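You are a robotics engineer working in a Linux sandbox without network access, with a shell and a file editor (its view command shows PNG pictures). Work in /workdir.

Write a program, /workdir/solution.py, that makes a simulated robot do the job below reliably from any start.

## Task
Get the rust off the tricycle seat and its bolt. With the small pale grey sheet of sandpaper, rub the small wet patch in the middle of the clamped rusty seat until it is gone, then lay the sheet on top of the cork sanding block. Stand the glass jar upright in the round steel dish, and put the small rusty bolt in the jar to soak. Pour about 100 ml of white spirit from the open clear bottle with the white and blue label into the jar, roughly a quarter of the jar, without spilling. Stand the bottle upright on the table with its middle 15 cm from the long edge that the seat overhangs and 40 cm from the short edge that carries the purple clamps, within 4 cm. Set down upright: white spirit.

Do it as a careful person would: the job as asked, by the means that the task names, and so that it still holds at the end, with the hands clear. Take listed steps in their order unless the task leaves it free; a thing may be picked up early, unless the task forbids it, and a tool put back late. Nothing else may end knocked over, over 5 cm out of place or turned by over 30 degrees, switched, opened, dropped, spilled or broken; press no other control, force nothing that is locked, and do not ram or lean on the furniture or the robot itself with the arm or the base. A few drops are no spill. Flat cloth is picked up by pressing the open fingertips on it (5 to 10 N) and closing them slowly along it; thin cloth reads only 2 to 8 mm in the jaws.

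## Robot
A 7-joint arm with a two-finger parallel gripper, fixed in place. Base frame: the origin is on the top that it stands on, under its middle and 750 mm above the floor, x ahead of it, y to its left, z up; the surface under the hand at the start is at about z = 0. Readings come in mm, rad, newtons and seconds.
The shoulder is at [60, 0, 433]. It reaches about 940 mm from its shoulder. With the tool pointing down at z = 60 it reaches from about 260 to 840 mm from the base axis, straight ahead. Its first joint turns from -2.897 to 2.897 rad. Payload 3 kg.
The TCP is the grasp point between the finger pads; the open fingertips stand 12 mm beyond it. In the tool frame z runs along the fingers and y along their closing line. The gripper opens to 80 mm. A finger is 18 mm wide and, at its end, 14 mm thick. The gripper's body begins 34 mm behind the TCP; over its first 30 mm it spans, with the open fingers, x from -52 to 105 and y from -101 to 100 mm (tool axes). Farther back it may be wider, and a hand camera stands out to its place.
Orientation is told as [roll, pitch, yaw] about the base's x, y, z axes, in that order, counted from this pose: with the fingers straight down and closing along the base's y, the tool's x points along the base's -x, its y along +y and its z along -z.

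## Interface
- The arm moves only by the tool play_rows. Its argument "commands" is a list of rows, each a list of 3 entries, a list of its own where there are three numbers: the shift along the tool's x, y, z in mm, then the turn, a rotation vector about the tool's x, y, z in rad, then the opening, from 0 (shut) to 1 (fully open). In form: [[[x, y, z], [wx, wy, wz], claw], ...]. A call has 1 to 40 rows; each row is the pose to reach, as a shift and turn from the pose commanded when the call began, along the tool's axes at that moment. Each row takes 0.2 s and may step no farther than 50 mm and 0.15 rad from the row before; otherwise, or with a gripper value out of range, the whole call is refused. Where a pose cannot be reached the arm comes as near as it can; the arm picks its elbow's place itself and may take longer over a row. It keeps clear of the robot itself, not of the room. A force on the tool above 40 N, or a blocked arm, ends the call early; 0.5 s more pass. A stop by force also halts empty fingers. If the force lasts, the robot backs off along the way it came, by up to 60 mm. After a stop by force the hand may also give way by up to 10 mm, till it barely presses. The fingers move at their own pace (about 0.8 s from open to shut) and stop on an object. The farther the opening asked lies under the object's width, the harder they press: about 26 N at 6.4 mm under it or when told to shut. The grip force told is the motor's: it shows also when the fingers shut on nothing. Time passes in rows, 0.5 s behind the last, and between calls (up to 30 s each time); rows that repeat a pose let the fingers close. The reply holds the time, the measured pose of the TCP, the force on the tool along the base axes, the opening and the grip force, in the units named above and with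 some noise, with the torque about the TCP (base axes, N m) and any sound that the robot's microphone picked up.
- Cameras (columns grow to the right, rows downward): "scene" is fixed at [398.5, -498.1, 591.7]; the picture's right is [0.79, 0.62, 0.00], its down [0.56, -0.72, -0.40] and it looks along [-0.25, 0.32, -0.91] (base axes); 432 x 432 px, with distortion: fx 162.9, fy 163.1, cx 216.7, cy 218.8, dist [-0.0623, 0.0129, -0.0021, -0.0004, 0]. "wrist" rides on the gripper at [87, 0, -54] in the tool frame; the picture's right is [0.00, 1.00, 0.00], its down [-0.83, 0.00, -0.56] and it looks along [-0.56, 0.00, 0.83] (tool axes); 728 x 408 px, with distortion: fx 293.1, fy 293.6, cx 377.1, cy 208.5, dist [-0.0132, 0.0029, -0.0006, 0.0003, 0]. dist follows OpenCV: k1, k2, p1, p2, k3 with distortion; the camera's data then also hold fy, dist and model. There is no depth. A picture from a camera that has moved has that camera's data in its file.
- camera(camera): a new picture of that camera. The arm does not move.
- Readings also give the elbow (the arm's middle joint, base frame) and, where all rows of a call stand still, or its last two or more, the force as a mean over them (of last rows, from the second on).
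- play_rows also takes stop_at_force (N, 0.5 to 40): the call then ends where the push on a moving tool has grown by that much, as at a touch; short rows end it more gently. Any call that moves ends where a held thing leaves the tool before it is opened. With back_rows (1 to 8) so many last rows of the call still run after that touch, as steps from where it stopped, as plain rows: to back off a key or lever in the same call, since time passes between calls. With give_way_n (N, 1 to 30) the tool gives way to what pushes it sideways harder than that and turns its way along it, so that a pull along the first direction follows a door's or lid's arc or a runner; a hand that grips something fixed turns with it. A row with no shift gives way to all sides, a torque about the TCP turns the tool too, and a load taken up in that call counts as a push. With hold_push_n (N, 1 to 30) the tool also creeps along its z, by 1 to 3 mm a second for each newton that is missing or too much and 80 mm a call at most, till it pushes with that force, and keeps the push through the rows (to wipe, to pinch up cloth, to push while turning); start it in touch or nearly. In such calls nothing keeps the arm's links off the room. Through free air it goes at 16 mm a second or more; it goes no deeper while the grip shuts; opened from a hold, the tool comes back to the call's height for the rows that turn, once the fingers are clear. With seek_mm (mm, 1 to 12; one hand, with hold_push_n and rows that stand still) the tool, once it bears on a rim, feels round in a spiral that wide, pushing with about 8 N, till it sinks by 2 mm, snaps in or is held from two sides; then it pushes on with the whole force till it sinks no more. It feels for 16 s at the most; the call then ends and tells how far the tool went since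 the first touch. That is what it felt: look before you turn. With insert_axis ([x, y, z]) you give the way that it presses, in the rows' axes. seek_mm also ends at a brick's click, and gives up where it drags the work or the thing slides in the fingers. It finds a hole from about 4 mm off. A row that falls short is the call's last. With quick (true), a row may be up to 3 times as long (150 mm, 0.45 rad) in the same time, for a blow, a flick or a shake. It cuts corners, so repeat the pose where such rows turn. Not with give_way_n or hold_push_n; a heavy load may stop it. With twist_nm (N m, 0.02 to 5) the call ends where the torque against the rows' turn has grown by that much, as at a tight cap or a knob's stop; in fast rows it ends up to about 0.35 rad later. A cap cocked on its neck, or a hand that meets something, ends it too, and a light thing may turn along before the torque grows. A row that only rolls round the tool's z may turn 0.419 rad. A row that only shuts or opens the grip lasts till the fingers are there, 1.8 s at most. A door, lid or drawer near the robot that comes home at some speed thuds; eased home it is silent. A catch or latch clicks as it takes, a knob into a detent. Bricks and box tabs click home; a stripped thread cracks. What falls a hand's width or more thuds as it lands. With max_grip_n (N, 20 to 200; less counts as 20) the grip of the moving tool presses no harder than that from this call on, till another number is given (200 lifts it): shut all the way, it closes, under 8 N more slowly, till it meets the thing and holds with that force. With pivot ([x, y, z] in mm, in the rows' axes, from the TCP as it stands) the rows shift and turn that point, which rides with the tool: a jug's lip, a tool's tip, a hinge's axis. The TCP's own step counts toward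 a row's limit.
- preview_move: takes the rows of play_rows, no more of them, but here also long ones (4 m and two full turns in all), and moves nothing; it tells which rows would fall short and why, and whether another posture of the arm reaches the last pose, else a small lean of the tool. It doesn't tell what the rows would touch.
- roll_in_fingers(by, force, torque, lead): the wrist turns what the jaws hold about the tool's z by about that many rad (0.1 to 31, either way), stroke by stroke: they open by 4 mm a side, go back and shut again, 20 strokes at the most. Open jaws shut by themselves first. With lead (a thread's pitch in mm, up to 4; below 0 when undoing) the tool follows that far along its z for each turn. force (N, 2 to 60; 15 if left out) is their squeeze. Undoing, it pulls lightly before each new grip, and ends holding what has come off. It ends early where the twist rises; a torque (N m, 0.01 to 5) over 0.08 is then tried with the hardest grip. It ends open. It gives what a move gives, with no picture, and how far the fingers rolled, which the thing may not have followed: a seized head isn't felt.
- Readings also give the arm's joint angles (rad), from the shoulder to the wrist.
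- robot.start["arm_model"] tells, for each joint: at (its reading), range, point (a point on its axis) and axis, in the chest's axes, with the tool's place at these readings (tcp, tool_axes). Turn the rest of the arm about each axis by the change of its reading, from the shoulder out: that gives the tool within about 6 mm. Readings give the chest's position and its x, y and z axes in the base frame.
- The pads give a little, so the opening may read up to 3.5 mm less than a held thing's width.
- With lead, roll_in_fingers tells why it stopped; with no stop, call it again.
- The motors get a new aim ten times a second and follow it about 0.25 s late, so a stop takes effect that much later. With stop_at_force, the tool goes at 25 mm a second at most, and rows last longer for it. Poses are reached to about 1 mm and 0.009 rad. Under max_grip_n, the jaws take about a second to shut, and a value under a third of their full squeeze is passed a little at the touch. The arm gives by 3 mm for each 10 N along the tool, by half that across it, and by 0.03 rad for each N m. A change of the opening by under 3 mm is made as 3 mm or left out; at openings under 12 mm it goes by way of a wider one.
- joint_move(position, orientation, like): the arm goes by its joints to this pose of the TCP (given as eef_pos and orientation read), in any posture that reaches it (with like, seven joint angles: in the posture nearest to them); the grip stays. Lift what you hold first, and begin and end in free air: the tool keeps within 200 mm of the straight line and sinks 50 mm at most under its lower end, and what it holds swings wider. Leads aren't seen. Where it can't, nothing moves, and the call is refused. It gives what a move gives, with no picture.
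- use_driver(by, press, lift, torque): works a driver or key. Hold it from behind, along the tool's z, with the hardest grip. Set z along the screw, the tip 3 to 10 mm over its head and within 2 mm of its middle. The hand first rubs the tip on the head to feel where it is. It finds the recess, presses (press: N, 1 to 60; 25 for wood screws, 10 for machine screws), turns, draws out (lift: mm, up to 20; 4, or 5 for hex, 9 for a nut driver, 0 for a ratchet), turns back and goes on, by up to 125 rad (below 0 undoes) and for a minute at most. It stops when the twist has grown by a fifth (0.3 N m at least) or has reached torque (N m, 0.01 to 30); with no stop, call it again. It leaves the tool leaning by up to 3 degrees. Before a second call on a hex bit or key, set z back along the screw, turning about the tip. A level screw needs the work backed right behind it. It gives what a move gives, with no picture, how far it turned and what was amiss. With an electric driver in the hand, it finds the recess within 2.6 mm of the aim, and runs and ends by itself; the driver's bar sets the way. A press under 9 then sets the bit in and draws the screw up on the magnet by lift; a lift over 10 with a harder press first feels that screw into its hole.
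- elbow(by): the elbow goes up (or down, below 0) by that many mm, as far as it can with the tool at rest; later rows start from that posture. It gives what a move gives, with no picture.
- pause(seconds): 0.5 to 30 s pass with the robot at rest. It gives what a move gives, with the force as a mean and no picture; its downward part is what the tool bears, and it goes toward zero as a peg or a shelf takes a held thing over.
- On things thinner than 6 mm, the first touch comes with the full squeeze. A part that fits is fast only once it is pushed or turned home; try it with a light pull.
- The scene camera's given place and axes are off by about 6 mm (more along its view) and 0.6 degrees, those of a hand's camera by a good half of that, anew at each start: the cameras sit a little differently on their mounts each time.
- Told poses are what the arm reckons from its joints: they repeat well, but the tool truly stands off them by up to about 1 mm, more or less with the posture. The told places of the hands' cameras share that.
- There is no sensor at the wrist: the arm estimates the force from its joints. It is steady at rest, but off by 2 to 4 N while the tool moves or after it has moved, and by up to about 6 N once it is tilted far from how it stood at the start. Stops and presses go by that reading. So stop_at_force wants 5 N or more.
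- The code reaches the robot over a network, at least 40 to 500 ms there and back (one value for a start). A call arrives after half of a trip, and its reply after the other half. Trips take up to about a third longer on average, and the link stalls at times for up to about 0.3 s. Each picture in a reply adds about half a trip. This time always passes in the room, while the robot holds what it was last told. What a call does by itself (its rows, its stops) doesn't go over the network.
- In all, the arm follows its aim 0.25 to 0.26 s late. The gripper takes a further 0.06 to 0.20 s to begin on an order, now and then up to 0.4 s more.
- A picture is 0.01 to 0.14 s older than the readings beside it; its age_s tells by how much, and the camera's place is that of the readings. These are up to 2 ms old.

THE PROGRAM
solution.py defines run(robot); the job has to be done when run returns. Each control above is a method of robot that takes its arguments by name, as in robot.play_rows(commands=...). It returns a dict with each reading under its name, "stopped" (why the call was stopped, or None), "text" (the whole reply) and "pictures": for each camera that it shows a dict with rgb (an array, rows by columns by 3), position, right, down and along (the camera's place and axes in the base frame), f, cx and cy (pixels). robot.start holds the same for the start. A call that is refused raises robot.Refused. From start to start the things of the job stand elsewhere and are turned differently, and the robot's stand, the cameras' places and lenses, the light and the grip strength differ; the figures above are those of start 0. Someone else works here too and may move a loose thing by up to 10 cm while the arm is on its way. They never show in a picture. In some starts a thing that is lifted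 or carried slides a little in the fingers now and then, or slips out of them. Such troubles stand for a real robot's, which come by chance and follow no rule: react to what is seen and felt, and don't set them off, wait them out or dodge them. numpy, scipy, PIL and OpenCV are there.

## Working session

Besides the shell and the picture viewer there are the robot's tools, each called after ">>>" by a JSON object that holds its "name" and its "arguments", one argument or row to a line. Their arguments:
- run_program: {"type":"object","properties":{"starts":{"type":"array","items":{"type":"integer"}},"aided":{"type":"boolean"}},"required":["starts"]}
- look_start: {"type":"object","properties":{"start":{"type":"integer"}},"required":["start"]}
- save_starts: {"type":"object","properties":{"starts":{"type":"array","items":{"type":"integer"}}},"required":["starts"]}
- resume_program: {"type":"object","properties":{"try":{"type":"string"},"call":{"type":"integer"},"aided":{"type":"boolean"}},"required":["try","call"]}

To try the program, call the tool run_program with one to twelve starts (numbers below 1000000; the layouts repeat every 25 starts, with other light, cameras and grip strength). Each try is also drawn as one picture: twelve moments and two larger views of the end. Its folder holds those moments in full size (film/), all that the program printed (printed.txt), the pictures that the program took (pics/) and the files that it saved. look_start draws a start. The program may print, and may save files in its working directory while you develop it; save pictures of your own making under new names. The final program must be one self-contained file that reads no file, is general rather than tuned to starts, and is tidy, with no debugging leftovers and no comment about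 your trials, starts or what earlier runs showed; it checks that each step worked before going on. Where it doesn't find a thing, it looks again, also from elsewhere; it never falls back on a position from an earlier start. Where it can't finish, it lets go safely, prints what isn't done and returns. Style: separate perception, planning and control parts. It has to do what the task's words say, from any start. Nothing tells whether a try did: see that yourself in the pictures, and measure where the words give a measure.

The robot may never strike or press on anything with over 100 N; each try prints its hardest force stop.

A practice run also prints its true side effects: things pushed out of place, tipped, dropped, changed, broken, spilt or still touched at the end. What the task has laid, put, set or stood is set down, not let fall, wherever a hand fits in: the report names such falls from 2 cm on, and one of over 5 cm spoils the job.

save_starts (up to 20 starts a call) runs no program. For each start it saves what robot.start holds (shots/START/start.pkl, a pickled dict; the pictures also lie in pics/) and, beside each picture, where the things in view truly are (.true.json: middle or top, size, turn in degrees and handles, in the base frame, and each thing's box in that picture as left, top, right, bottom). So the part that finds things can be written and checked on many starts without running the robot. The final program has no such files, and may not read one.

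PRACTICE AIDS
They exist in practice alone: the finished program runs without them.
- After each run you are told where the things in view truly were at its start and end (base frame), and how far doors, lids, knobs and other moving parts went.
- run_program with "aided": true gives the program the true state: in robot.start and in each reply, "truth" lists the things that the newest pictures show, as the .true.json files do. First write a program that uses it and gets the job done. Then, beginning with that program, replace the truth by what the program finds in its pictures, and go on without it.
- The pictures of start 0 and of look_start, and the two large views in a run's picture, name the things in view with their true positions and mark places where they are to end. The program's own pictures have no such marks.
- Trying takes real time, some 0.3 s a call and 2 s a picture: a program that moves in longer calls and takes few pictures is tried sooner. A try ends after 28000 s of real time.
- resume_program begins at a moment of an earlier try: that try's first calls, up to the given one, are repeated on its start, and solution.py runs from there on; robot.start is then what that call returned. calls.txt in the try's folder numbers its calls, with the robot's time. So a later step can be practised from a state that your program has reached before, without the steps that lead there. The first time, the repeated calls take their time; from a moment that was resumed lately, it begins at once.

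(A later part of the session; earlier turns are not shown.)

```bash
cd /workdir; cat src/s_scout.py src/t_job.py
```

```text
class Scout:
    """Moves the hand's camera about till the scene is made out, and brings the hand to things."""

    LOOKS = {"bottle": (130, 270), "dish": (20, 260), "jar": (70, 220), "block": (30, 210), "sheet": (0, 190),
             "bolt": (15, 190)}

    def __init__(self, arm, planner, scene):
        self.arm, self.planner, self.scene = arm, planner, scene
        self.hold = None

    @property
    def load(self):
        return finger_spheres(self.arm.width) if self.hold is None else self.hold.spheres

    def obstacles(self, *but):
        return self.scene.obstacles(*but, self.hold and self.hold.NAME)

    def view(self):
        view = View(self.arm.picture(), self.arm.place, self.arm.axes, self.arm.width)
        view.correct(self.scene.mount)
        return view

    def go(self, ways):
        """Brings the hand to the beginning of the best route; returns the way's index and that route."""
        way, plan = self.planner.choose(self.arm.pose, self.arm.joints, ways)
        self.arm.enter(plan, **(self.hold.PACE if self.hold else {}))
        return way, plan.route

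    def survey_along(self, ways):
        """Adds a view from each pose of a route to the survey, if the arm can get there."""
        try:
            _, route = self.go(ways)
        except NoWay:
            return
        views = [self.view()]
        for tool_pose in route[1:]:
            self.arm.move(tool_pose)
            views.append(self.view())
        self.scene.add(views)

    def survey(self):
        scene = self.scene
        self.survey_along(panorama(self.arm.place))
        scene.sketch(self.arm.place)
        for turn in np.array([-60, 60, 180]) * DEG:
            self.survey_along(stereo_look(scene.middle, outward(scene.middle) + turn, [400], []))
        scene.build()
        targets = [scene.things["dish"].place, scene.things["bottle"].place]
        for turn in np.array([0, 60, -60]) * DEG:
            for target in [*targets, scene.seat.place]:
                yaw = bearing(target - scene.middle) + turn
                self.survey_along(stereo_look(target, yaw, [280, 340, 400], self.obstacles()))
            if scene.build():
                break
        else:
            raise Trouble("the seat and the bench's edges are not to be made out")

    def look_from(self, target, distance, elevations=(56, 42, 28), used=()):
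        self.go(near_look(target, distance, elevations, self.obstacles(), self.load, used))

    def find(self, name, near):
        """Looks for a thing round a place, from where the hand is and past what it holds."""
        view = self.view()
        if self.hold:
            view.hide(view.at_hand(self.hold.bulk))
        return self.scene.look_for(name, view, near)

    def locate(self, name):
        """Looks for a thing from near by: where it was, from another side, and then all over the bench."""
        self.scene.unsure.add(name)
        if self.hold and self.hold.UPRIGHT:
            raise Trouble(f"the {name} is not to be seen past the {self.hold.NAME}")
        height, distance = self.LOOKS[name]
        for place in self.scene.places_to_search(name):
            try:
                self.look_from(place + UP * height, distance, used=[self.arm.angles[0]])
            except NoWay:
                continue
            if self.find(name, place):
                return self.scene.things[name]
        raise Lost(f"the {name} is not to be seen")

    def see(self, name):
        """Finds a thing again: from where the hand is, or else from elsewhere."""
        return self.find(name, self.scene.things[name].place) or self.locate(name)

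    def approach(self, name, ways_to):
        """Goes to where a route to a thing begins, and fits the route to what is seen from there."""
        for _ in range(5):
            planned = self.scene.things[name]
            way, route = self.go(ways_to(planned))
            seen = self.find(name, planned.place)
            if seen is None:
                self.locate(name)
            elif np.linalg.norm(seen.place - planned.place) < 10 and abs(np.sin(seen.yaw - planned.yaw)) < 0.12:
                return way, shifted(route, seen.place - planned.place)
        raise Trouble(f"the {name} is not where it is looked for")
class Pouring:
    """Tips the held bottle over the jar, and tells from the shore line in it how much has run out."""

    VOLUMES = np.arange(2.5, 700, 2.5)
    PLAY = np.array([2.5, 1.2, 2.0, 1e-3, 0.04, 0.015])
    CLEAR_SHORE = 0.4

    def __init__(self, arm, scout):
        self.arm, self.scout = arm, scout
        self.full = self.left = self.path = None
        self.tilt, self.head = 0.0, 3.0

    def tip(self, tilt, turn=0.06):
        waypoints, self.tilt = self.path.between(self.tilt, tilt), tilt
        self.arm.move(waypoints, step=15, turn=turn)

    def gauge(self, tilts, least, most):
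        """The volume in the bottle and how clearly it shows; the tilts end before one at which it would run out."""
        hold, views = self.scout.hold, []
        volumes = self.VOLUMES[(self.VOLUMES >= least) & (self.VOLUMES <= most)]
        volume, clearness = 0.0, 0.0
        for tilt in tilts:
            if clearness > self.CLEAR_SHORE and volume > Liquid(tilt).kept(1.0):
                break
            self.tip(tilt)
            self.arm.pause(1.0)
            views.append(self.scout.view())
            bottle, _ = fit_bottle(views, hold.bottle, self.PLAY)
            evidence = np.mean([shore_evidence(view, bottle, volumes) for view in views], 0)
            volume, clearness = volumes[evidence.argmax()], evidence.max()
        hold.bottle = bottle
        return volume, clearness

    def pour_once(self, wanted):
        """Lets most of what is too much in the bottle run out, and measures what is left."""
        aim = wanted + 0.12 * (self.left - wanted)
        tilt = min(tilt_keeping(aim, self.head), PourPath.TILTS[-1])
        self.tip(min(tilt_keeping(self.left, 2.0), tilt))
        self.tip(tilt, 0.0025)
        self.arm.pause(4.0)
        expected = min(Liquid(tilt).kept(self.head), self.left)
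        tilts = tilt_keeping(expected, 0.0) - np.array([2, 6, 10]) * DEG
        volume, clearness = self.gauge(tilts, Liquid(tilt).kept(-2.0) - 10, self.left + 8)
        self.left = volume if clearness > 0.5 * self.CLEAR_SHORE else expected
        self.head = min(np.arange(0, 10, 0.25), key=lambda head: abs(Liquid(tilt).kept(head) - self.left))

    def run(self, path):
        self.path, self.tilt = path, 0.0
        try:
            if self.full is None:
                self.full = self.left = self.gauge(np.array([70, 77, 82, 86]) * DEG, 50, 700)[0]
            wanted = max(self.full - POUR_VOLUME, 0.0)
            for _ in range(6):
                if self.left < wanted + 6:
                    break
                self.pour_once(wanted)
        finally:
            self.tip(0.0)
        if abs(self.full - self.left - POUR_VOLUME) > 25:
            raise Trouble(f"about {self.full - self.left:.0f} ml have run out")


class Job:
    """The steps of the job. Each can be begun again from wherever trouble has left things."""

    ATTEMPTS = 4

    def __init__(self, robot):
        self.troubles = (Trouble, robot.Refused)
        self.arm, self.scene = Arm(robot), Scene()
        self.scout = Scout(self.arm, Planner(Kinematics(robot.start)), self.scene)
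        self.pouring = Pouring(self.arm, self.scout)
        self.patch = None

    @property
    def steps(self):
        return [("finding the things on the bench", self.scout.survey),
                ("rubbing the wet patch off the seat", self.rub_patch),
                ("laying the sheet on the block", self.lay_sheet),
                ("standing the jar in the dish", self.stand_jar),
                ("putting the bolt in the jar", self.soak_bolt),
                ("pouring the white spirit into the jar", self.pour),
                ("standing the bottle at its place", self.stand_bottle)]

    def run(self):
        for number, (_, step) in enumerate(self.steps):
            if not self.attempt(self.clear_doubts, step):
                self.attempt(self.let_go)
                print("Not done:", "; ".join(words for words, _ in self.steps[number:]))
                return
        print("The job is done.")

    def attempt(self, *steps):
        for _ in range(self.ATTEMPTS):
            try:
                for step in steps:
                    step()
                return True
            except self.troubles as trouble:
                print("Trouble:", trouble)
                if isinstance(trouble, Lost):
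                    break
                self.recover(trouble)
        return False

    def clear_doubts(self):
        """Looks for the things whose place is not sure; what has to stay upright is set down first."""
        for name in [name for name in self.scene.things if name in self.scene.unsure]:
            if self.scout.hold and self.scout.hold.UPRIGHT:
                self.let_go()
            self.scout.locate(name)

    def holds_still(self):
        hold = self.scout.hold
        return hold is not None and hold.WIDTHS[0] <= self.arm.width <= hold.WIDTHS[1]

    def check_grip(self):
        if not self.holds_still():
            raise Trouble(f"the {self.scout.hold.NAME} is not in the fingers")

    def recover(self, trouble):
        """Notes a dead end, or a lost thing as lying somewhere under the hand, and backs the hand off."""
        arm, hold = self.arm, self.scout.hold
        try:
            if isinstance(trouble, FellShort):
                self.scout.planner.dead_ends.append(arm.joints)
                arm.raise_elbow()
            if hold is not None and not self.holds_still():
                self.scene.lose(hold.NAME, arm.place)
                self.scout.hold = None
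                arm.grip(hold.OPENING)
            if self.scout.hold is None and arm.place[2] < 250:
                arm.follow(shifted(arm.pose, -60 * arm.axes[:, 2]), step=15)
            arm.follow(raised(arm.pose, np.clip(300 - arm.place[2], 0, 50)), step=15)
        except self.troubles as trouble:
            print("Trouble in backing off:", trouble)

    def let_go(self):
        """Sets down what is held on a free part of the bench."""
        hold = self.scout.hold
        if hold is not None:
            spot = self.scene.free_spot(at_height(self.arm.place, 0), 60, 250, hold.NAME)
            self.set_down(self.scout.go([[hold.put(spot, self.scout.obstacles())]])[1])

    def pick(self, holds, then):
        """Takes a thing, unless it is held, in the hold that best suits the stages that follow."""
        if self.scout.hold is not None:
            return self.scout.hold
        arm, name = self.arm, holds[0].NAME
        arm.grip(holds[0].OPENING)

        def ways(thing):
            return [[hold.take(thing, self.scene.obstacles(name)), *then(hold)] for hold in holds]

        way, (_, near, grasp, lifted) = self.scout.approach(name, ways)
        hold = holds[way]
        arm.opening = hold.OPENING
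        arm.move(near, step=25)
        if name == "sheet":
            arm.touch(grasp, 6)
            openings = np.r_[np.arange(hold.OPENING, 12, -4.5), 0, 0, 0]
            arm.press([arm.pose] * len(openings), 7.0, openings)
        else:
            if name == "bottle":
                grasp = self.line_up(hold, grasp)
            if (arm.feel(grasp, 6.0, 8.0) or 0) > 4:
                self.scene.unsure.add(name)
                raise Trouble(f"the hand met something on its way to the {name}")
            arm.grip(hold.WIDTHS[1] + 4 if name != "bottle" else FULL_OPENING)
            arm.shut()
        self.scout.hold = hold
        self.check_grip()
        arm.move(raised(grasp, lifted[2] - grasp[2]), step=10)
        self.check_grip()
        return hold

    def line_up(self, hold, grasp):
        """Centres the open fingers on the bottle from right before it; returns the pose for the grasp."""
        view = self.scout.view()
        middle = grasp[:3] + axes_of(grasp) @ hold.bottle.middle
        guess = BottlePose((middle - view.hand_place) @ view.hand_axes, UP @ view.hand_axes)
        seen, score = fit_bottle([view], guess, np.array([1.0, 3.0, 3.0, 1e-3, 2e-3, 2e-3]))
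        if score < 1.3:
            self.scene.unsure.add("bottle")
            raise Trouble("the bottle is not before the fingers")
        shift = at_height(view.placed(seen).middle - middle, 0)
        self.arm.move(shifted(grasp, shift - heading(grasp[3]) * 55), step=15)
        return shifted(grasp, shift)

    def set_down(self, route):
        """Lowers what is held along a route till it rests, lets it go and draws the hand back."""
        arm, hold = self.arm, self.scout.hold
        _, near, down, *away = route
        arm.move(near, step=15)
        self.check_grip()
        foot = down[:3] - hold.at(np.zeros(3), down[3])[:3]
        if hold.NAME == "bolt":
            arm.feel(down, 4.0, 5.0)
        else:
            arm.touch(down)
        self.scout.hold = None
        self.scene.expect(hold.NAME, foot)
        if hold.NAME == "sheet":
            arm.press([arm.pose] * 12, 3.0, np.minimum(np.linspace(4, 1.2 * hold.OPENING, 12), hold.OPENING))
        else:
            arm.grip(hold.RELEASE_OPENING)
        arm.move(away[0], step=12)
        arm.move(away[1], step=25)

    def inspect_seat(self, target):
        self.scout.look_from(target, 165, (22, 27, 34, 45))
        return find_patch(Overhead([self.scout.view()], Grid(target, 80, 1.0)))

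    def take_sheet(self):
        others = self.scene.obstacles
        return self.pick(SheetHold.all(), lambda hold: [hold.wipe(self.patch, others("sheet", "seat")),
                                                        hold.lay(self.scene.things["block"], others("sheet", "block"))])

    def rub_patch(self):
        arm = self.arm
        if self.patch is None:
            self.patch, _, _ = self.inspect_seat(self.scene.seat.place)
        hold = self.take_sheet()
        _, (above, down, *ends, _) = self.scout.go([[hold.wipe(self.patch, self.scout.obstacles("seat"))]])
        for end, rows in zip(ends, (40, 76)):
            arm.move(above, raised(down, 25), step=20)
            arm.touch(down, 8)
            arm.press([arm.pose] * 10, 5.0)
            for part in np.array_split(np.linspace(down, end, rows + 1)[1:], (rows + 39) // 40):
                arm.press(raised(part, arm.place[2] - down[2]), 5.0)
            arm.move(raised(end, 60), step=15)
            self.check_grip()
        self.inspect_seat(self.patch)

    def lay_sheet(self):
        hold = self.take_sheet()
        self.set_down(self.scout.approach("block", lambda block: [[hold.lay(block, self.scout.obstacles("block"))]])[1])
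        sheet = self.scout.see("sheet")
        if sheet.place[2] < BLOCK_SIZE[2] - 1 or self.scene.things["block"].distance(sheet.place - UP * 30) > -8:
            raise Trouble("the sheet does not lie well on the block")

    def stand_jar(self):
        things = self.scene.things

        def into(dish, hold):
            return [hold.stand(dish, things["bolt"], self.scene.obstacles("jar", "dish"))]

        hold = self.pick(JarHold.all(), lambda hold: into(things["dish"], hold))
        self.set_down(self.scout.approach("dish", lambda dish: [into(dish, hold)])[1])
        if apart(self.scout.see("jar").place, things["dish"].place) > DISH_RADIUS - JAR_RADIUS:
            raise Trouble("the jar does not stand in the dish")

    def soak_bolt(self):
        self.pick(BoltHold.all(), lambda hold: [])
        self.set_down(self.scout.approach("jar", lambda jar: [
            [hold.drop(jar, self.scout.obstacles("jar"))] for hold in BoltHold.all()])[1])
        self.scout.see("jar")
        del self.scene.things["bolt"]

    def bottle_stages(self, hold):
        scene = self.scene
        spot = scene.free_spot(scene.bottle_goal, BOTTLE_RADIUS, 18, "bottle")
        return [hold.pour(scene.things["jar"], scene.obstacles("bottle", "jar")), hold.put(spot, scene.obstacles("bottle"))]

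    def pour(self):
        hold = self.pick(BottleHold.all(), self.bottle_stages)
        _, route = self.scout.go([self.bottle_stages(hold)])
        self.check_grip()
        self.pouring.run(PourPath(hold, self.scene.things["jar"], route[0, 3], np.sign(route[1, 5] - route[0, 5]),
                                  self.scout.obstacles("jar")))

    def stand_bottle(self):
        hold = self.pick(BottleHold.all(), lambda hold: self.bottle_stages(hold)[1:])
        self.set_down(self.scout.go([self.bottle_stages(hold)[1:]])[1])
        if apart(self.scout.see("bottle").place, self.scene.bottle_goal) > GOAL_TOLERANCE:
            raise Trouble("the bottle does not stand at its place")


def run(robot):
    Job(robot).run()
```

```bash
cd /workdir; cat src/a_head.py src/b_things.py src/g_scene.py; cat mock.py devrun.py
```

```text
import itertools
import warnings
from dataclasses import dataclass, field, replace
from functools import cached_property

import cv2
import numpy as np
from scipy import ndimage
from scipy.optimize import brentq, least_squares
from scipy.spatial.transform import Rotation

UP = np.array([0.0, 0.0, 1.0])
TOOL_DOWN = np.diag([-1.0, 1.0, -1.0])
DEG = np.pi / 180


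class Trouble(Exception):
    """A step did not work."""


class NoWay(Trouble):
    """The arm cannot get there."""


class FellShort(Trouble):
    """The arm did not get where it was sent."""


class Lost(Trouble):
    """A thing is nowhere to be seen."""


def unit(v):
    v = np.asarray(v, float)
    return v / np.linalg.norm(v, axis=-1, keepdims=True)


def rotvec(matrix):
    return Rotation.from_matrix(matrix).as_rotvec()


def heading(angle):
    return np.stack([np.cos(angle), np.sin(angle), np.zeros_like(angle)], -1)


def bearing(v):
    v = np.asarray(v, float)
    return np.arctan2(v[..., 1], v[..., 0])


def wrap(angle):
    return (angle + np.pi) % (2 * np.pi) - np.pi


def at_height(point, z):
    return np.array([point[0], point[1], z], float)


def apart(a, b):
    """Horizontal distance."""
    return float(np.hypot(a[0] - b[0], a[1] - b[1]))


def around(count):
    return np.arange(count) * 2 * np.pi / count


def cylinder(radius, heights):
    """Points round the z axis."""
    return np.vstack([heading(around(16)) * radius + UP * z for z in heights])


def pose(place, yaw, lean=0.0, roll=0.0):
    """A tool pose: the fingers lean from straight down toward yaw, and are rolled about themselves."""
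    return np.array([*place, yaw, lean, roll], float)


def axes_of(poses):
    angles = np.asarray(poses, float)[..., 3:]
    flat = angles.reshape(-1, 3) * [1, -1, 1] + [0, np.pi, 0]
    return Rotation.from_euler("ZYZ", flat).as_matrix().reshape(*angles.shape, 3)


def shifted(tool_pose, shift):
    return tool_pose + np.r_[shift, 0, 0, 0]


def raised(tool_pose, height):
    return shifted(tool_pose, UP * height)
GOAL_FROM_LONG_EDGE, GOAL_FROM_SHORT_EDGE, GOAL_TOLERANCE = 150.0, 400.0, 30.0
POUR_VOLUME = 100.0

TIP, FINGER_HALF_WIDTH, FULL_OPENING = 12.0, 9.0, 80.0
SHEET_SIZE = (85.0, 38.0)
BLOCK_SIZE = (110.0, 62.0, 30.0)
SEAT_TOP, SEAT_AREA, PATCH_RADIUS, CLAMP_TOP = 16.0, 36000.0, 18.0, 58.0
DISH_RADIUS, DISH_HEIGHT, DISH_FLOOR = 75.0, 42.0, 14.0
JAR_RADIUS, JAR_NECK, JAR_HEIGHT = 43.0, 38.5, 100.0
JAR_RIM = [(100.0, 35.5), (100.0, 38.0)]
JAR_BANDS = [(19.0, 42.5), (44.0, 42.5), (78.0, 41.5)]
BOLT_HEIGHT = 29.0
BOTTLE_FLOOR, BOTTLE_WALL = 3.0, 1.5
LABEL_FOOT, LABEL_TOP, RING_HEIGHT, RING_RADIUS = 24.0, 141.0, 221.0, 17.5
BOTTLE_RADIUS, BOTTLE_NECK, BOTTLE_HEIGHT = 38.0, 14.0, 243.0
BOTTLE_PROFILE = np.array([(0, 35), (6, 37.7), (156, 37.7), (162, 36.4), (170, 33), (200, 18.3), (210, 14.5), (243, 14)])
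PLATE_CORNERS = np.array([(-195.0, -122.0, 70.0), (150.0, 216.0, 100.0)])
MOUNT_PLAY = np.array([3.0, 3.0, 3.0, 0.006, 0.006, 0.006])


def corner_distance(a, b):
    """Distance from the region where both signed distances are negative."""
    return np.hypot(np.maximum(a, 0), np.maximum(b, 0)) + np.minimum(np.maximum(a, b), 0)


@dataclass
class Solid:
    """An upright cylinder, ring or rounded box to keep clear of."""
    place: np.ndarray
    radius: float
    top: float
    half: tuple = (0.0, 0.0)
    yaw: float = 0.0
    wall: float = np.inf

    def distance(self, points):
        x, y = points[..., 0] - self.place[0], points[..., 1] - self.place[1]
        cos, sin = np.cos(self.yaw), np.sin(self.yaw)
        side = corner_distance(np.abs(x * cos + y * sin) - self.half[0],
                               np.abs(y * cos - x * sin) - self.half[1]) - self.radius
        return corner_distance(np.maximum(side, -side - self.wall), points[..., 2] - self.top)


STAND_PLATE = Solid(np.array([-22.0, 48.0]), 0.0, 100.0, (173.0, 171.0))
STAND_MAST = Solid(np.array([-160.0, 180.0]), 35.0, 2000.0)
ARM_TRUNK = Solid(np.array([60.0, 0.0]), 85.0, 400.0)
class Scene:
    """What is known of the bench: it is built from survey views and kept up to date from near views."""

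    FINDERS = {"bottle": (find_bottle, 0.42), "dish": (find_dish, 0.52), "jar": (find_jar, 0.39),
               "block": (find_block, 0.72), "sheet": (find_sheet, 0.62), "bolt": (find_bolt, 0.44)}
    NEAR = 170.0

    def __init__(self):
        self.mount = np.zeros(6)
        self.views, self.pairs, self.reliefs = [], [], []
        self.things, self.unsure = {}, set()
        self.middle = self.clamps = self.corner = self.seat = self.clutter = None

    def add(self, views):
        """Takes in survey views; each makes a stereo pair with the next."""
        self.views += views
        self.pairs += zip(views, views[1:])

    def sketch(self, start):
        """Sets the middle of the area that the clamps and the large things take."""
        overhead = Overhead(self.views, Grid(start, 680, 4.0))
        clamps, score = find_clamps(overhead)
        places = [clamps if score > 0.4 else start, start]
        for name in ("dish", "bottle"):
            finder, enough = self.FINDERS[name]
            thing, score = finder(overhead)
            places += [thing.place] * (score > 0.8 * enough)
        self.middle = at_height((np.min(places, 0) + np.max(places, 0)) / 2, 0)

    def build(self):
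        """Makes out everything anew from all survey views; tells whether the corner and the seat are found."""
        self.mount = find_mount(self.views, Grid(self.middle, 350, 1.5))
        for view in self.views:
            view.correct(self.mount)
        self.reliefs = [Relief(*pair) for pair in self.pairs]
        self.clamps, clamps_score = find_clamps(Overhead(self.views, Grid(self.middle, 600, 5.0)))
        overhead = Overhead(self.views, Grid(self.clamps, 520, 3.0), self.reliefs)
        self.corner, corner_score = find_corner(overhead, self.clamps)
        seat, seat_score = find_seat(overhead, self.clamps)
        self.seat = Solid(seat, 85.0, SEAT_TOP)
        self.things, self.unsure, self.clutter = {}, set(), None
        overhead = Overhead(self.views, Grid(self.middle, 500, 2.5), self.reliefs)
        for name, (finder, enough) in self.FINDERS.items():
            if name == "sheet":
                self.clutter = Clutter(self.reliefs, self.middle, self.corner, [STAND_PLATE, *self.things.values()])
            overhead.allowed = self.room_for(name, overhead.grid.at(0))
            self.things[name], score = finder(overhead)
            if score < enough:
                self.unsure.add(name)
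        return clamps_score > 0.4 and corner_score > 0.2 and 0.8 < seat_score < 1.6

    def obstacles(self, *but):
        solids = {"seat": self.seat, "clutter": self.clutter, **self.things}
        return [solid for name, solid in solids.items() if name not in but]

    def room_for(self, name, points):
        """Where on the bench the middle of a thing can lie."""
        room = (self.corner.inside(points) > 5) & (STAND_PLATE.distance(points) > 0) & (self.seat.distance(points) > 0)
        if self.clutter is not None:
            room &= self.clutter.distance(points + UP * Clutter.IGNORED) > -1
        for other, thing in self.things.items():
            if other != name and other not in self.unsure and {name, other} != {"jar", "dish"}:
                room &= replace(thing, wall=np.inf).distance(points) > 0
        return room

    def supports(self, name):
        """The heights on which a thing may rest, each with what it then rests on."""
        rests = {"jar": [(DISH_FLOOR, self.things["dish"])],
                 "sheet": [(BLOCK_SIZE[2], self.things["block"]), (SEAT_TOP, self.seat)]}
        return [(0.0, None)] + rests.get(name, [])

    def look_for(self, name, view, near):
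        """Finds a thing in a near view, round a place, and keeps it; returns None if it is not there."""
        finder, enough = self.FINDERS[name]
        if name != "bottle":
            view.hide(self.things["bottle"].place + cylinder(BOTTLE_RADIUS + 3, (0, LABEL_TOP)))
        overhead = Overhead([view], Grid(near, self.NEAR, 1.25))
        ground, fits, known = overhead.grid.at(0), [], self.things[name].place
        if name not in self.unsure:
            overhead.favour = 0.3 * enough * (np.linalg.norm(ground[..., :2] - known[:2], axis=2) < 30)
        for foot, support in self.supports(name):
            if support is None:
                overhead.allowed = self.room_for(name, ground)
                if name == "jar":
                    overhead.allowed &= np.linalg.norm(ground - self.things["dish"].place, axis=2) > DISH_RADIUS
                fits.append(finder(overhead))
            else:
                overhead.allowed = replace(support, wall=np.inf).distance(ground) < 0
                fits += [finder(overhead, foot)] if overhead.allowed.any() else []
        thing, score = max(fits, key=lambda fit: fit[1])
        if score < enough:
            return None
        self.things[name] = thing
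        self.unsure.discard(name)
        return thing

    def expect(self, name, foot):
        """Notes a thing as resting on a point, till it is seen."""
        thing = self.things[name]
        self.things[name] = replace(thing, place=foot, top=thing.top + foot[2] - thing.place[2])

    def lose(self, name, near):
        self.expect(name, at_height(near, 0))
        self.unsure.add(name)

    def places_to_search(self, name):
        """Where a thing was last seen, and then places all over the open bench, the nearest first."""
        last = self.things[name].place
        spots = Grid(self.middle, 400, 200).at(0).reshape(-1, 3)
        spots = spots[(self.corner.inside(spots) > -20) & (self.clutter.distance(spots + UP * Clutter.IGNORED) > -1)
                      & (STAND_PLATE.distance(spots * [1, 1, 0]) > -50)]
        return [last, last, *sorted(spots, key=lambda spot: apart(spot, last))]

    def free_spot(self, near, radius, within, *but):
        """A place close to another where a round thing has room on the bench."""
        spots = Grid(near, within, within / 5).at(0).reshape(-1, 3)
        spots = spots[np.linalg.norm(spots[:, :2] - near[:2], axis=1) <= within + 1e-6]
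        solids = [replace(thing, wall=np.inf) for name, thing in self.things.items() if name not in but]
        gaps = [solid.distance(spots) for solid in solids + [self.seat, STAND_PLATE]]
        gaps += [self.clutter.distance(spots + UP * Clutter.IGNORED), self.corner.inside(spots)]
        room = np.minimum(np.min(gaps, 0), radius + 20)
        return spots[np.argmax(room - 0.1 * np.linalg.norm(spots[:, :2] - near[:2], axis=1))]

    @property
    def bottle_goal(self):
        return self.corner.spot(GOAL_FROM_LONG_EDGE, GOAL_FROM_SHORT_EDGE)
"""Offline run of the job's control and planning: perfect arm, no perception. usage: mock.py run_or_start ..."""
import sys,os,time,pickle,glob
import lib
from lib import *
from dev2 import world,sheet_of
from multiprocessing import Pool
class Refused(Exception): pass
class Fake:
    Refused=Refused
    def __init__(s,S):
        s.start=pickle.load(open(f'/workdir/shots/{S%25}/start.pkl','rb'));s.kin=Kinematics(s.start);s.q=np.array(s.start['joint angles'])[None];s.w=80;s.t=0;s.job=None
        s.p=np.array(s.start['eef_pos']);s.R=Rotation.from_euler('xyz',s.start['orientation']).as_matrix()@TOOL_DOWN;s.jumps=0;s.ease=9
    def read(s,stopped=None):
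        with warnings.catch_warnings(action='ignore'): o=Rotation.from_matrix(s.R@TOOL_DOWN).as_euler('xyz')
        return {'eef_pos':s.p,'orientation':o,'joint angles':s.q[0],'gripper_width':s.w,'stopped':stopped,'clock':s.t,'grip_force':26}
    def play_rows(s,commands,stop_at_force=None,**k):
        assert len(commands)<=40
        p,R=s.p,s.R;last=(np.zeros(3),Rotation.identity())
        for sh,tu,cl in commands:
            r=Rotation.from_rotvec(tu)
            if np.linalg.norm(sh-last[0])>50 or (last[1].inv()*r).magnitude()>0.15 or not 0<=cl<=1: raise Refused('row')
            last=(np.array(sh),r);s.p,s.R=p+R@sh,R@r.as_matrix();s.q,miss=s.kin.solve(s.q,s.p,s.R,8);s.t+=0.2;s.ease=min(s.ease,s.kin.ease(s.q)[0])
            if miss[0]>5: print('   short',miss)
            s.w=cl*80 if cl>0 else (70 if s.R[2,0]>0.9 or s.w==70 else 4)
        s.t+=0.5
        if stop_at_force==5.0: s.p=s.p+UP*8;return s.read('touch')
        return s.read()
    def joint_move(s,position,orientation,like):
        s.p=np.array(position);s.R=Rotation.from_euler('xyz',orientation).as_matrix()@TOOL_DOWN;s.q=np.array(like)[None];s.t+=4;s.jumps+=1;return s.read()
    def pause(s,seconds): s.t+=seconds;return s.read()
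class U:
    top=300
    def __init__(s,fx): s.fx=fx
    def distance(s,p): return np.min([f.distance(p) for f in s.fx[1:]],0)
def one(arg):
    S=int(arg.split('start')[-1]);robot=Fake(S);job=Job(robot);sc=job.scene;W,yaw,th,fx=world(S);out=[]
    if 'start' in arg:
        st=pickle.load(open(f'runs/{arg}/before_rub_patch.pkl','rb'));vars(sc).update(st['scene']);job.arm.angles=st['angles'];robot.p=st['pose'][:3];robot.R=axes_of(st['pose']);robot.q=st['joints'][None];job.arm.reading=robot.read()
    else:
        hid={2:(-284,-117),5:(-448,-189),7:(-487,-87),19:(-470,-197),21:(-432,-169),22:(-486,-61)}
        sc.things=dict(th,sheet=replace(sheet_of(W,yaw),place=W(-440,0,0)));sc.things.setdefault('bolt',Solid(W(*hid.get(S,(-500,-60)),0) if S else np.array([69.,-160,0]),6,29))
        sc.seat=Solid(W(-622,240,16),85,16);sc.clutter=U(fx);sc.corner=Corner(W(-720,270,0),heading(yaw),heading(yaw-np.pi/2));sc.middle=W(-440,0,0)
    job.scout.view=lambda:None;job.scout.find=lambda n,p:sc.things[n]
    job.line_up=lambda h,g:g
    def seat(target):
        job.scout.look_from(target,165,(22,27,34,45));return W(-619,239,16),0,0
    exec(open('mock_hooks.py').read(),dict(globals(),**locals()))
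    ch=job.scout.planner.choose
    def choose(*a):
        pickle.dump((Planner(robot.kin),*a),open(f'v/last{S}.pkl','wb'));w,p=ch(*a);out.append(f"{w or ''}{'j' if p.entry is not None else ''}{'!' if p.mark<0.25 else '.'}");return w,p
    job.scout.planner.choose=choose
    t=time.time()
    for words,step in job.steps[1:]:
        out.append(' '+step.__name__[:5]+':')
        try: step()
        except (Trouble,Refused) as e: out.append(f'FAIL({e})');break
        if step.__name__=='pour': out.append(f"lip{job.pouring.path.heights[-3]:.0f}")
    return f"{arg} {time.time()-t:.0f}s sim{robot.t:.0f} ease{robot.ease:.2f}"+''.join(out)
if __name__=='__main__':
    with Pool(2) as p:
        for o in p.imap(one,sys.argv[1:]): print(o,flush=True)
"""Development wrapper: runs lib.Job with logging."""
import sys,os,time,pickle,traceback;sys.path.insert(0,'/workdir')
import lib
from lib import *
from dev2 import world,kin_of,say
np.set_printoptions(precision=1,suppress=True,linewidth=200)
S=int(os.getcwd().split('start')[-1]) if 'start' in os.getcwd() else 0
OUT=None
def note(*a):
    global OUT
    OUT=OUT or open('dev.txt','w');print(*a,file=OUT,flush=True)
def caller():
    return '/'.join(f.name for f in traceback.extract_stack()[:-2] if f.filename.endswith('lib.py') and f.name not in('run','attempt','view','<lambda>'))
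def instrument(job):
    W,yaw,th,fx=world(S);B=Rotation.from_rotvec(UP*yaw).as_matrix();b=lambda p:((np.asarray(p)[:3]-W(0,0,0))@B)
    arm=job.arm;count=[0];state={};os.makedirs('log',exist_ok=True)
    NAMES=dict(jar='glass jar',dish='steel parts dish',bottle='white spirit bottle',block='sanding block',sheet='sandpaper',bolt='rusty bolt')
    def picture():
        r=arm.robot.camera(camera='wrist');c=dict(r['pictures']['wrist']);c.update(tag=caller(),tcp=arm.place,axes=arm.axes,truth=r.get('truth'),width=arm.width,mount=job.scene.mount)
        state['truth']={t['name']:t for t in c['truth'] or []};pickle.dump(c,open(f'log/{count[0]:03d}.pkl','wb'));count[0]+=1
        state['all']={**state.get('all',{}),**state['truth']};return c
    arm.picture=picture
    def err(name,thing,src='truth'):
        t=state.get(src,{}).get(NAMES[name]);return f"err {apart(t['centre'],thing.place):.1f}" if t and thing else ''
    def wrap_(obj,name,after):
        f=getattr(obj,name)
        def g(*a,**k):
            t=time.process_time()
            try: r=f(*a,**k)
            except Exception as e:
                if name=='choose' and not os.path.exists('noway.pkl'): pickle.dump((Planner(obj.kin),*a),open('noway.pkl','wb'))
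                note(f"  {name} raised {e!r} in {caller()}");raise
            after(r,a,time.process_time()-t);return r
        setattr(obj,name,g)
    sc=job.scene;scores=[]
    for n,(f,e) in list(Scene.FINDERS.items()):
        def g(*a,f=f,n=n):
            r=f(*a);scores.append(round(r[1],2));return r
        Scene.FINDERS[n]=(g,e)
    def took(): r=list(scores);scores.clear();return r
    wrap_(sc,'sketch',lambda r,a,t:note('middle',b(sc.middle),took()))
    wrap_(sc,'build',lambda r,a,t:note(f'build {r} {t:.0f}s goal',b(sc.bottle_goal)[:2],'seat',b(sc.seat.place)[:2],'mount',sc.mount*[1,1,1,57,57,57],took(),[err(n,v,'all')[4:] for n,v in sc.things.items()],sc.unsure or ''))
    wrap_(sc,'look_for',lambda r,a,t:note(f'#{count[0]-1} look {a[0]}',r and b(r.place),took(),err(a[0],r)))
    wrap_(job.scout.planner,'choose',lambda r,a,t:note(f"  plan {caller().split('/')[-2:][0]} way{r[0]} {'J' if r[1].entry is not None else ''} mark {r[1].mark:.2f} lean {r[1].route[-1][4]/DEG:.0f} {t:.0f}s") if t>8 or r[1].mark<0.3 or r[0]>0 else None)
    wrap_(job,'pick',lambda r,a,t:note(f"held {r.NAME} w {arm.width} grip {arm.reading['grip_force']} t {arm.reading['clock']}"))
    wrap_(arm,'touch',lambda r,a,t:note(f"  touch {arm.place[2]-a[0][2]:.1f} w {arm.width}"))
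    wrap_(job,'inspect_seat',lambda r,a,t:note(f"#{count[0]-1} patch",b(r[0])[:2],np.sum(r[1]),np.round(r[2],2)))
    def true_bottle():
        t=state['truth'].get(NAMES['bottle']);return t and ((np.array(t['centre'])-arm.place)@arm.axes,t['tilt'])
    wrap_(job.pouring,'gauge',lambda r,a,t:note(f"#{count[0]-1} gauge",np.round(r,2).tolist(),job.scout.hold.bottle.at(121.5),job.scout.hold.bottle.axis[1:]/DEG,f"w {arm.width} tilt {job.pouring.tilt/DEG:.1f} true",true_bottle()))
    wrap_(job.pouring,'pour_once',lambda r,a,t:note(f"  left {job.pouring.left} head {job.pouring.head}"))
    rows=arm.rows
    def rows_(*a,**k):
        q0=arm.joints;p0=arm.pose;r=rows(*a,**k);last=np.atleast_2d(a[0])[-1]
        gap=np.linalg.norm(arm.place-last[:3]);turn=np.linalg.norm(rotvec(arm.axes.T@axes_of(last)))
        if not r and 'hold_push_n' not in k and (gap>6 or turn>0.05):
            q=q0[None]
            for p in np.atleast_2d(a[0]): q,m=job.scout.planner.kin.solve(q,p[:3],axes_of(p),5)
            note(f'  SHORT {gap:.0f} {turn:.2f}',caller(),len(np.atleast_2d(a[0])),[l[:260] for l in arm.reading['text'].split('\n') if 'row' in l],*[np.round(v,2).tolist() for v in (q0,arm.joints,q[0])])
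            pickle.dump((q0,p0,a[0],arm.reading),open(f"short{arm.reading['clock']:.0f}.pkl",'wb'))
        if r and 'stop_at_force' not in k: note('  STOP',r[:120],caller(),b(arm.place))
        return r
    arm.rows=rows_
    att=job.attempt
    def attempt(*steps):
        step=steps[-1];snap(job,step.__name__);r=att(*steps);note(f"== {step.__name__} {r} t {arm.reading['clock']}");return r
    job.attempt=attempt
def snap(job,name):
    sc=job.scene
    st=dict(scene={k:getattr(sc,k) for k in vars(sc) if k not in('views','pairs','reliefs') and not callable(getattr(sc,k))},hold=job.scout.hold,angles=job.arm.angles,opening=job.arm.opening,patch=job.patch,joints=job.arm.joints,pose=job.arm.pose,clock=job.arm.reading['clock'])
    if st['scene']['clutter'] is not None: st['scene']['clutter'].room=st['scene']['clutter'].room.astype(np.float32)
    pickle.dump(st,open(f'before_{name}.pkl','wb'))
def restore(job,folder,name):
    st=pickle.load(open(f'/workdir/runs/{folder}/before_{name}.pkl','rb'))
    vars(job.scene).update(st['scene']);job.scout.hold=st['hold'];job.arm.angles=st['angles'];job.arm.opening=st['opening'];job.patch=st['patch'];return st
def make(robot):
    if 'arm_model' not in robot.start: robot.start.update({k:v for k,v in pickle.load(open(f'/workdir/shots/{S%25}/start.pkl','rb')).items() if k=='arm_model'})
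    job=Job(robot);instrument(job);return job
def run(robot):
    try: make(robot).run();import resource;note('MB',resource.getrusage(0).ru_maxrss//1024,'cpu',int(time.process_time()))
    except Exception: note(traceback.format_exc());raise
def resume(robot,folder,name):
    job=make(robot);restore(job,folder,name);steps=[s for _,s in job.steps]
    try:
        for step in steps[[s.__name__ for s in steps].index(name):]:
            if not job.attempt(job.clear_doubts,step): job.attempt(job.let_go);break
    except Exception: note(traceback.format_exc());raise
```

```bash
cd /workdir; cat src/c_view.py src/d_find.py
```

```text
class View:
    """A picture of the wrist camera, with the place and axes that the camera had."""

    def __init__(self, picture, hand_place, hand_axes, opening):
        self.rgb = np.asarray(picture["rgb"], np.float32)
        self.focal = np.array([picture["f"], picture.get("fy", picture["f"])])
        self.centre = np.array([picture["cx"], picture["cy"]])
        self.distortion = picture.get("dist", [0.0] * 5)
        self.told_place = np.array(picture["position"], float)
        self.told_axes = Rotation.from_matrix(np.array([picture[k] for k in ("right", "down", "along")]).T).as_matrix()
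        self.hand_place, self.hand_axes = hand_place, hand_axes
        self.correct(np.zeros(6))
        self.free = np.ones(self.rgb.shape[:2], np.float32)
        for side in (-1, 1):
            self.hide(self.at_hand([(x * half, side * (opening / 2 + y), z) for x in (-1, 1)
                                    for half, z, thick in ((13, TIP + 3, 19), (18, -30, 40)) for y in (-4, thick)]))

    def mounted(self, mount):
        """Place and axes of a camera that sits off its told mount by a shift and a turn."""
        return (self.told_place + self.told_axes @ mount[:3],
                self.told_axes @ Rotation.from_rotvec(mount[3:]).as_matrix())

    def correct(self, mount):
        self.place, self.axes = self.mounted(mount)

    def project(self, points):
        """Pixel columns and rows; far off the picture for points that the camera cannot see."""
        local = (points - self.place) @ self.axes
        x, y = np.moveaxis(local[..., :2] / np.maximum(local[..., 2:], 1e-3), -1, 0).clip(-3, 3)
        k1, k2, p1, p2, _ = self.distortion
        square = x * x + y * y
        gain = 1 + k1 * square + k2 * square ** 2
        bent = np.stack([x * gain + 2 * p1 * x * y + p2 * (square + 2 * x * x),
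                         y * gain + 2 * p2 * x * y + p1 * (square + 2 * y * y)], -1)
        return np.where(local[..., 2:] > 1, bent * self.focal + self.centre, -1000.0)

    def at_hand(self, points):
        """Points in tool axes, turned into the base frame."""
        return self.hand_place + np.asarray(points) @ self.hand_axes.T

    def placed(self, bottle):
        """A bottle's pose, turned from tool axes into the base frame."""
        return BottlePose(self.at_hand(bottle.middle), bottle.axis @ self.hand_axes.T)

    def hide(self, corners):
        """Leaves out the part of the picture that a body covers."""
        pixels = self.project(corners)
        pixels = pixels[pixels[:, 0] > -999]
        if len(pixels):
            cv2.fillConvexPoly(self.free, cv2.convexHull(pixels.astype(np.int32)), 0.0)

    def sample(self, image, points):
        """The image's values where the points appear."""
        pixels = self.project(points).astype(np.float32)
        rows = pixels.reshape(-1, pixels.shape[-2], 2)
        values = cv2.remap(image, rows[..., 0], rows[..., 1], cv2.INTER_LINEAR, borderMode=cv2.BORDER_REPLICATE)
        return values.reshape(points.shape[:-1] + image.shape[2:])

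    def sees(self, points):
        """Whether the points are in the picture, and hidden neither by the fingers nor by the robot's plate."""
        pixels = self.project(points)
        inside = ((pixels > 1) & (pixels < np.array(self.rgb.shape[1::-1]) - 2)).all(-1)
        return inside & (self.sample(self.free, points) > 0.99) & ~behind_plate(self.place, points)

    def sharpness(self, points):
        """Pixels for each mm across the line of sight."""
        return self.focal[0] / np.maximum((points - self.place) @ self.axes[:, 2], 1)

    @cached_property
    def shade(self):
        """Logarithm of the brightness: contrasts in it do not depend on the light."""
        return np.log(self.rgb.mean(2) + 8)

    @cached_property
    def tint(self):
        """Red against green and blue against green, as logarithms."""
        logs = np.log(cv2.GaussianBlur(self.rgb, (0, 0), 0.8) + 8)
        return logs[..., [0, 2]] - logs[..., 1:2]


def behind_plate(eye, points):
    low, high = (PLATE_CORNERS - eye)[:, None] / ((points - eye).reshape(-1, 3) + 1e-9)
    enter, leave = np.minimum(low, high).max(1), np.maximum(low, high).min(1)
    return ((enter < leave) & (enter > 0) & (enter < 1)).reshape(points.shape[:-1])


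class Grid:
    """Square cells on a level plane round a middle; rows run along x and columns along y."""

    def __init__(self, middle, half, cell):
        count = int(np.ceil(half / cell))
        steps = np.arange(-count, count + 1) * cell
        self.cell, self.shape = cell, (len(steps), len(steps))
        self.corner = np.asarray(middle[:2], float) + steps[0]
        self.xy = np.asarray(middle[:2], float) + np.stack(np.meshgrid(steps, steps, indexing="ij"), -1)

    def at(self, z):
        return np.dstack([self.xy, np.full(self.shape, float(z))])

    def index(self, points):
        """Rows and columns of the cells that hold the points, or of the nearest at the border."""
        cells = np.rint((points[..., :2] - self.corner) / self.cell).astype(int).clip(0, self.shape[0] - 1)
        return cells[..., 0], cells[..., 1]

    def best(self, score):
        cell = np.unravel_index(np.argmax(score), self.shape)
        return at_height(self.xy[cell], 0), float(score[cell])


def blur(image, sigma):
    return cv2.GaussianBlur(np.asarray(image, np.float32), (0, 0), sigma)


def grain(image, sigma):
    """Fine detail of even contrast, as bytes."""
    detail = blur(image, 0.7) - blur(image, sigma)
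    detail /= np.sqrt(blur(detail ** 2, 2 * sigma)) + 0.008
    return np.clip(128 + 50 * detail, 0, 255).astype(np.uint8)


def find_mount(views, grid):
    """How the camera sits off its told mount: so that the marks on the bench agree between the views."""
    ground = grid.at(0)
    plans = [grain(view.sample(view.shade, ground), 4) for view in views]
    clear = [ndimage.binary_erosion(view.sees(ground) & (np.linalg.norm(ground - view.place, axis=2) < 750),
                                    iterations=10) for view in views]
    matches = []
    for i, j in itertools.combinations(range(len(views)), 2):
        marks = cv2.goodFeaturesToTrack(plans[i], 150, 0.05, 12, mask=(clear[i] & clear[j]).astype(np.uint8),
                                        blockSize=9)
        if marks is None:
            continue
        found, kept, error = cv2.calcOpticalFlowPyrLK(plans[i], plans[j], marks, None, winSize=(21, 21), maxLevel=2)
        kept = (kept[:, 0] > 0) & (error[:, 0] < 22) & (np.abs(found - marks).max((1, 2)) * grid.cell < 20)
        spots = [np.c_[grid.corner + cells[kept, 0, ::-1] * grid.cell, np.zeros(kept.sum())] for cells in (marks, found)]
        matches.append([(views[k], (spot - views[k].place) @ views[k].axes) for k, spot in zip((i, j), spots)])

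    def on_bench(view, rays, mount):
        place, axes = view.mounted(mount)
        rays = rays @ axes.T
        return place[:2] - rays[:, :2] * place[2] / rays[:, 2:]

    def misfit(mount):
        gaps = [(on_bench(*first, mount) - on_bench(*second, mount)).ravel() for first, second in matches]
        return np.concatenate(gaps + [mount / MOUNT_PLAY])

    mount = np.zeros(6)
    for tolerance in (3.0, 0.6):
        mount = least_squares(misfit, mount, loss="cauchy", f_scale=tolerance, x_scale=MOUNT_PLAY).x
    return mount


class Relief:
    """The heights of the surfaces that two views from side by side show."""

    SHIFTS = 128

    def __init__(self, first, second):
        if (second.place - first.place) @ first.axes[:, 0] < 0:
            first, second = second, first
        base = second.place - first.place
        down = unit(np.cross(first.axes[:, 2] + second.axes[:, 2], base))
        self.place, self.axes = first.place, np.array([unit(base), down, np.cross(unit(base), down)]).T
        self.focal, self.centre = first.focal[0], first.centre + [self.SHIFTS, 0]
        pixels = np.dstack(np.meshgrid(np.arange(first.rgb.shape[1] + self.SHIFTS), np.arange(first.rgb.shape[0])))
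        rays = np.dstack([(pixels - self.centre) / self.focal, np.ones(pixels.shape[:2])]) @ self.axes.T
        images = [grain(view.sample(view.shade, view.place + 150 * rays), 3) for view in (first, second)]
        matcher = cv2.StereoSGBM_create(0, self.SHIFTS, 7, P1=400, P2=3200, disp12MaxDiff=1, preFilterCap=63,
                                        uniquenessRatio=12, speckleWindowSize=120, speckleRange=1)
        shift = matcher.compute(*images) / 16
        points = first.place + rays * (self.focal * np.linalg.norm(base) / np.maximum(shift, 1))[..., None]
        known = (shift > 2) & (rays[..., 2] < -0.1) & first.sees(points) & second.sees(points)
        self.image = np.pad(np.where(known, points[..., 2], np.nan), 1, constant_values=np.nan)

    def heights(self, points):
        """The height of what is seen in the direction of each point; NaN where that is not known."""
        local = (points - self.place) @ self.axes
        pixels = local[..., :2] / np.maximum(local[..., 2:], 1e-3) * self.focal + self.centre + 1.5
        columns, rows = np.moveaxis(pixels.clip(0, np.array(self.image.shape[::-1]) - 1).astype(int), -1, 0)
        return self.image[rows, columns]
def filtered(image, kernel):
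    return cv2.filter2D(np.asarray(image, np.float32), -1, kernel.astype(np.float32), borderType=cv2.BORDER_CONSTANT)


class Overhead:
    """What some views show on level planes, as maps over a grid, and how well shapes fit there."""

    def __init__(self, views, grid, reliefs=()):
        self.views, self.grid, self.reliefs = views, grid, reliefs
        self.allowed, self.favour = np.ones(grid.shape, bool), 0.0
        self.maps = {}

    def best(self, score):
        """The allowed place with the highest score, and that score."""
        return self.grid.best(np.where(self.allowed, score + self.favour, -1))

    def level(self, z, tolerance=10.0):
        """Near 1 where stereo finds a surface at this height, near -1 where it finds another, else 0."""
        if (z, tolerance) not in self.maps:
            points = self.grid.at(z)
            gaps = np.array([np.abs(relief.heights(points) - z) for relief in self.reliefs]).reshape(-1, *self.grid.shape)
            agree, differ = (gaps <= tolerance).sum(0), (gaps > tolerance).sum(0)
            self.maps[z, tolerance] = (agree - differ) / (agree + differ + 0.5)
        return self.maps[z, tolerance]

    def doubt(self, z, region):
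        """How firmly stereo denies a surface at this height over the region."""
        return np.maximum(-filtered(self.level(z), region / region.sum()), 0)

    def fused(self, z, measure):
        """The views' weighted mean of a measure on the plane z, and where that plane is seen."""
        if (z, measure) not in self.maps:
            points = self.grid.at(z)
            total, weight = 0.0, np.full(self.grid.shape, 1e-9)
            for view in self.views:
                steepness = (view.place[2] - z) / np.linalg.norm(points - view.place, axis=2)
                share = view.sees(points) * (steepness > 0.2) * steepness * view.sharpness(points) ** 2
                if share.any():
                    total, weight = total + share * measure(view, points, self.grid.cell), weight + share
            self.maps[z, measure] = total / weight, weight > 1e-6
        return self.maps[z, measure]

    def distances(self, radius, half=(0.0, 0.0), yaw=0.0, rim=25.0):
        """A stencil of distances from the outline of a circle or rectangle."""
        stencil = Grid(np.zeros(2), radius + np.hypot(*half) + rim, self.grid.cell)
        return Solid(np.zeros(2), radius, np.inf, half, yaw).distance(stencil.at(0))

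    def outline(self, z, distances):
        """For each cell, from 0 to 1: how much of the outline shows as edges, if its middle lies there."""
        edges, seen = self.fused(z, edge_directions)
        band = np.exp(-0.5 * (distances / max(self.grid.cell, 1.0)) ** 2)
        along_x, along_y = np.gradient(distances, self.grid.cell)
        normals = band * (along_x + 1j * along_y) ** 2 / band.sum()
        agreement = filtered(edges.real, normals.real) + filtered(edges.imag, normals.imag)
        return agreement / np.maximum(filtered(seen, band / band.sum()), 0.7)

    def mean(self, z, measure, region):
        values, seen = self.fused(z, measure)
        usual = np.median(values[seen]) if seen.any() else 0.0
        return usual + filtered((values - usual) * seen, region) / np.maximum(filtered(seen, region), 0.3 * region.sum())

    def contrast(self, z, measure, distances, side=True):
        """How much a measure inside the outline exceeds that next to it."""
        return self.mean(z, measure, distances < -1) - self.mean(z, measure, (distances > 2) & (distances < 12) & side)

    def circles(self, heights_and_radii):
        return np.mean([self.outline(z, self.distances(r, rim=8)) for z, r in heights_and_radii], 0)

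    def best_turned(self, score):
        """Place, yaw and score of the best fit of a shape that may be turned any way."""
        def fits(yaws):
            return max(((*self.best(score(yaw)), yaw) for yaw in yaws), key=lambda fit: fit[1])
        place, best, yaw = fits(fits(around(48)[:24])[2] + np.arange(-4, 5) * DEG)
        return place, yaw, best


def edge_directions(view, points, cell):
    """Edges as complex numbers with twice their normal's angle; strong and faint ones count alike."""
    layers = blur(view.sample(np.dstack([view.shade, 1.5 * view.tint]), points), 0.7)
    along_x, along_y = np.gradient(layers, axis=(0, 1))
    slopes = (along_x + 1j * along_y) / np.minimum(view.sharpness(points) * cell, 1.5)[..., None]
    return (slopes ** 2).sum(2) / ((np.abs(slopes) ** 2).sum(2) + 0.03 ** 2)


def brightness(view, points, cell):
    return view.sample(view.shade, points)


def greyness(view, points, cell):
    """Blue against red: low on wood, rust and cork."""
    return view.sample(view.tint, points) @ [-1.0, 1.0]


def redness(view, points, cell):
    return view.sample(view.tint, points)[..., 0]


def purple(view, points, cell):
    red, blue = np.moveaxis(view.sample(view.tint, points), -1, 0)
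    return (red > 0.15) & (blue > 0.06) & (red > blue - 0.1)


def speckle(view, points, cell):
    """Fine detail that runs in no direction."""
    return np.minimum(np.sqrt(view.sample(cv2.cornerMinEigenVal(view.shade, 5), points)), 0.05)


def spot_darkness(view, points, cell):
    shade = view.sample(view.shade, points)
    size = int(16 / cell) | 1
    surround = cv2.morphologyEx(blur(shade, 1 / cell), cv2.MORPH_CLOSE,
                                cv2.getStructuringElement(cv2.MORPH_ELLIPSE, (size, size)))
    return np.minimum(surround - shade, 0.7)


def find_jar(overhead, foot=0.0):
    rim, bands = (overhead.circles([(foot + z, radius) for z, radius in rings]) for rings in (JAR_RIM, JAR_BANDS))
    place, score = overhead.best(0.6 * rim + 0.4 * bands)
    return Solid(at_height(place, foot), JAR_RADIUS, foot + JAR_HEIGHT), score


def find_dish(overhead):
    rim = overhead.circles([(DISH_HEIGHT, DISH_RADIUS)])
    steel = overhead.contrast(DISH_HEIGHT, greyness, overhead.distances(DISH_RADIUS))
    place, score = overhead.best(rim + 0.3 * np.clip(steel, 0, 0.5))
    return Solid(place, DISH_RADIUS, DISH_HEIGHT, wall=5.0), score


def find_bottle(overhead):
    label = overhead.circles([(LABEL_TOP, BOTTLE_RADIUS + 0.5)])
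    ring = overhead.distances(RING_RADIUS - 1.5)
    red = overhead.mean(RING_HEIGHT, redness, np.abs(ring) < 2) - overhead.mean(RING_HEIGHT, redness, ring < -5)
    neck = overhead.circles([(RING_HEIGHT, RING_RADIUS), (BOTTLE_HEIGHT, BOTTLE_NECK - 0.5)])
    place, score = overhead.best(0.5 * label + 0.4 * neck + 0.3 * np.minimum(red, 0.5))
    return Solid(place, BOTTLE_RADIUS, BOTTLE_HEIGHT), score


def find_block(overhead):
    half, top = np.array(BLOCK_SIZE[:2]) / 2, BLOCK_SIZE[2]

    def score(yaw):
        shape = overhead.distances(0, half, yaw)
        return (overhead.outline(top, shape) + 20 * overhead.contrast(top, speckle, shape)
                - overhead.doubt(top, shape < 0))
    place, yaw, best = overhead.best_turned(score)
    return Solid(place, 0.0, top, half, yaw), best


def find_sheet(overhead, foot=0.0):
    half = np.array(SHEET_SIZE) / 2

    def score(yaw):
        shape = overhead.distances(0, half, yaw)
        along_x, along_y = np.gradient(shape)
        sides = np.rint((np.arctan2(along_y, along_x) - yaw) / (np.pi / 2)) % 4
        grey = np.sort([overhead.contrast(foot, greyness, shape, sides == side) for side in range(4)], 0)[:2].mean(0)
        dark = np.maximum(-overhead.contrast(foot, brightness, shape) - 0.25, 0)
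        return overhead.outline(foot, shape) + 2.5 * np.minimum(grey, 0.15) - dark - overhead.doubt(foot, shape < 0)
    place, yaw, best = overhead.best_turned(score)
    return Solid(at_height(place, foot), 0.0, foot + 1, half, yaw), best


def find_bolt(overhead):
    shank, head = (overhead.distances(radius, rim=3) <= 0 for radius in (2.5, 5.0))
    levels = [overhead.mean(z, spot_darkness, region)
              for z, region in ((2.0, head), (11.0, shank), (20.0, shank), (BOLT_HEIGHT - 1, shank))]
    beyond = np.mean([overhead.mean(z, spot_darkness, shank) for z in (-14.0, BOLT_HEIGHT + 10)], 0)
    doubt = overhead.doubt(0.0, overhead.distances(25.0) < 0)
    place, score = overhead.best(0.5 * (np.mean(levels, 0) + np.min(levels, 0)) - 0.7 * beyond - doubt)
    return Solid(place, 6.0, BOLT_HEIGHT), score
```

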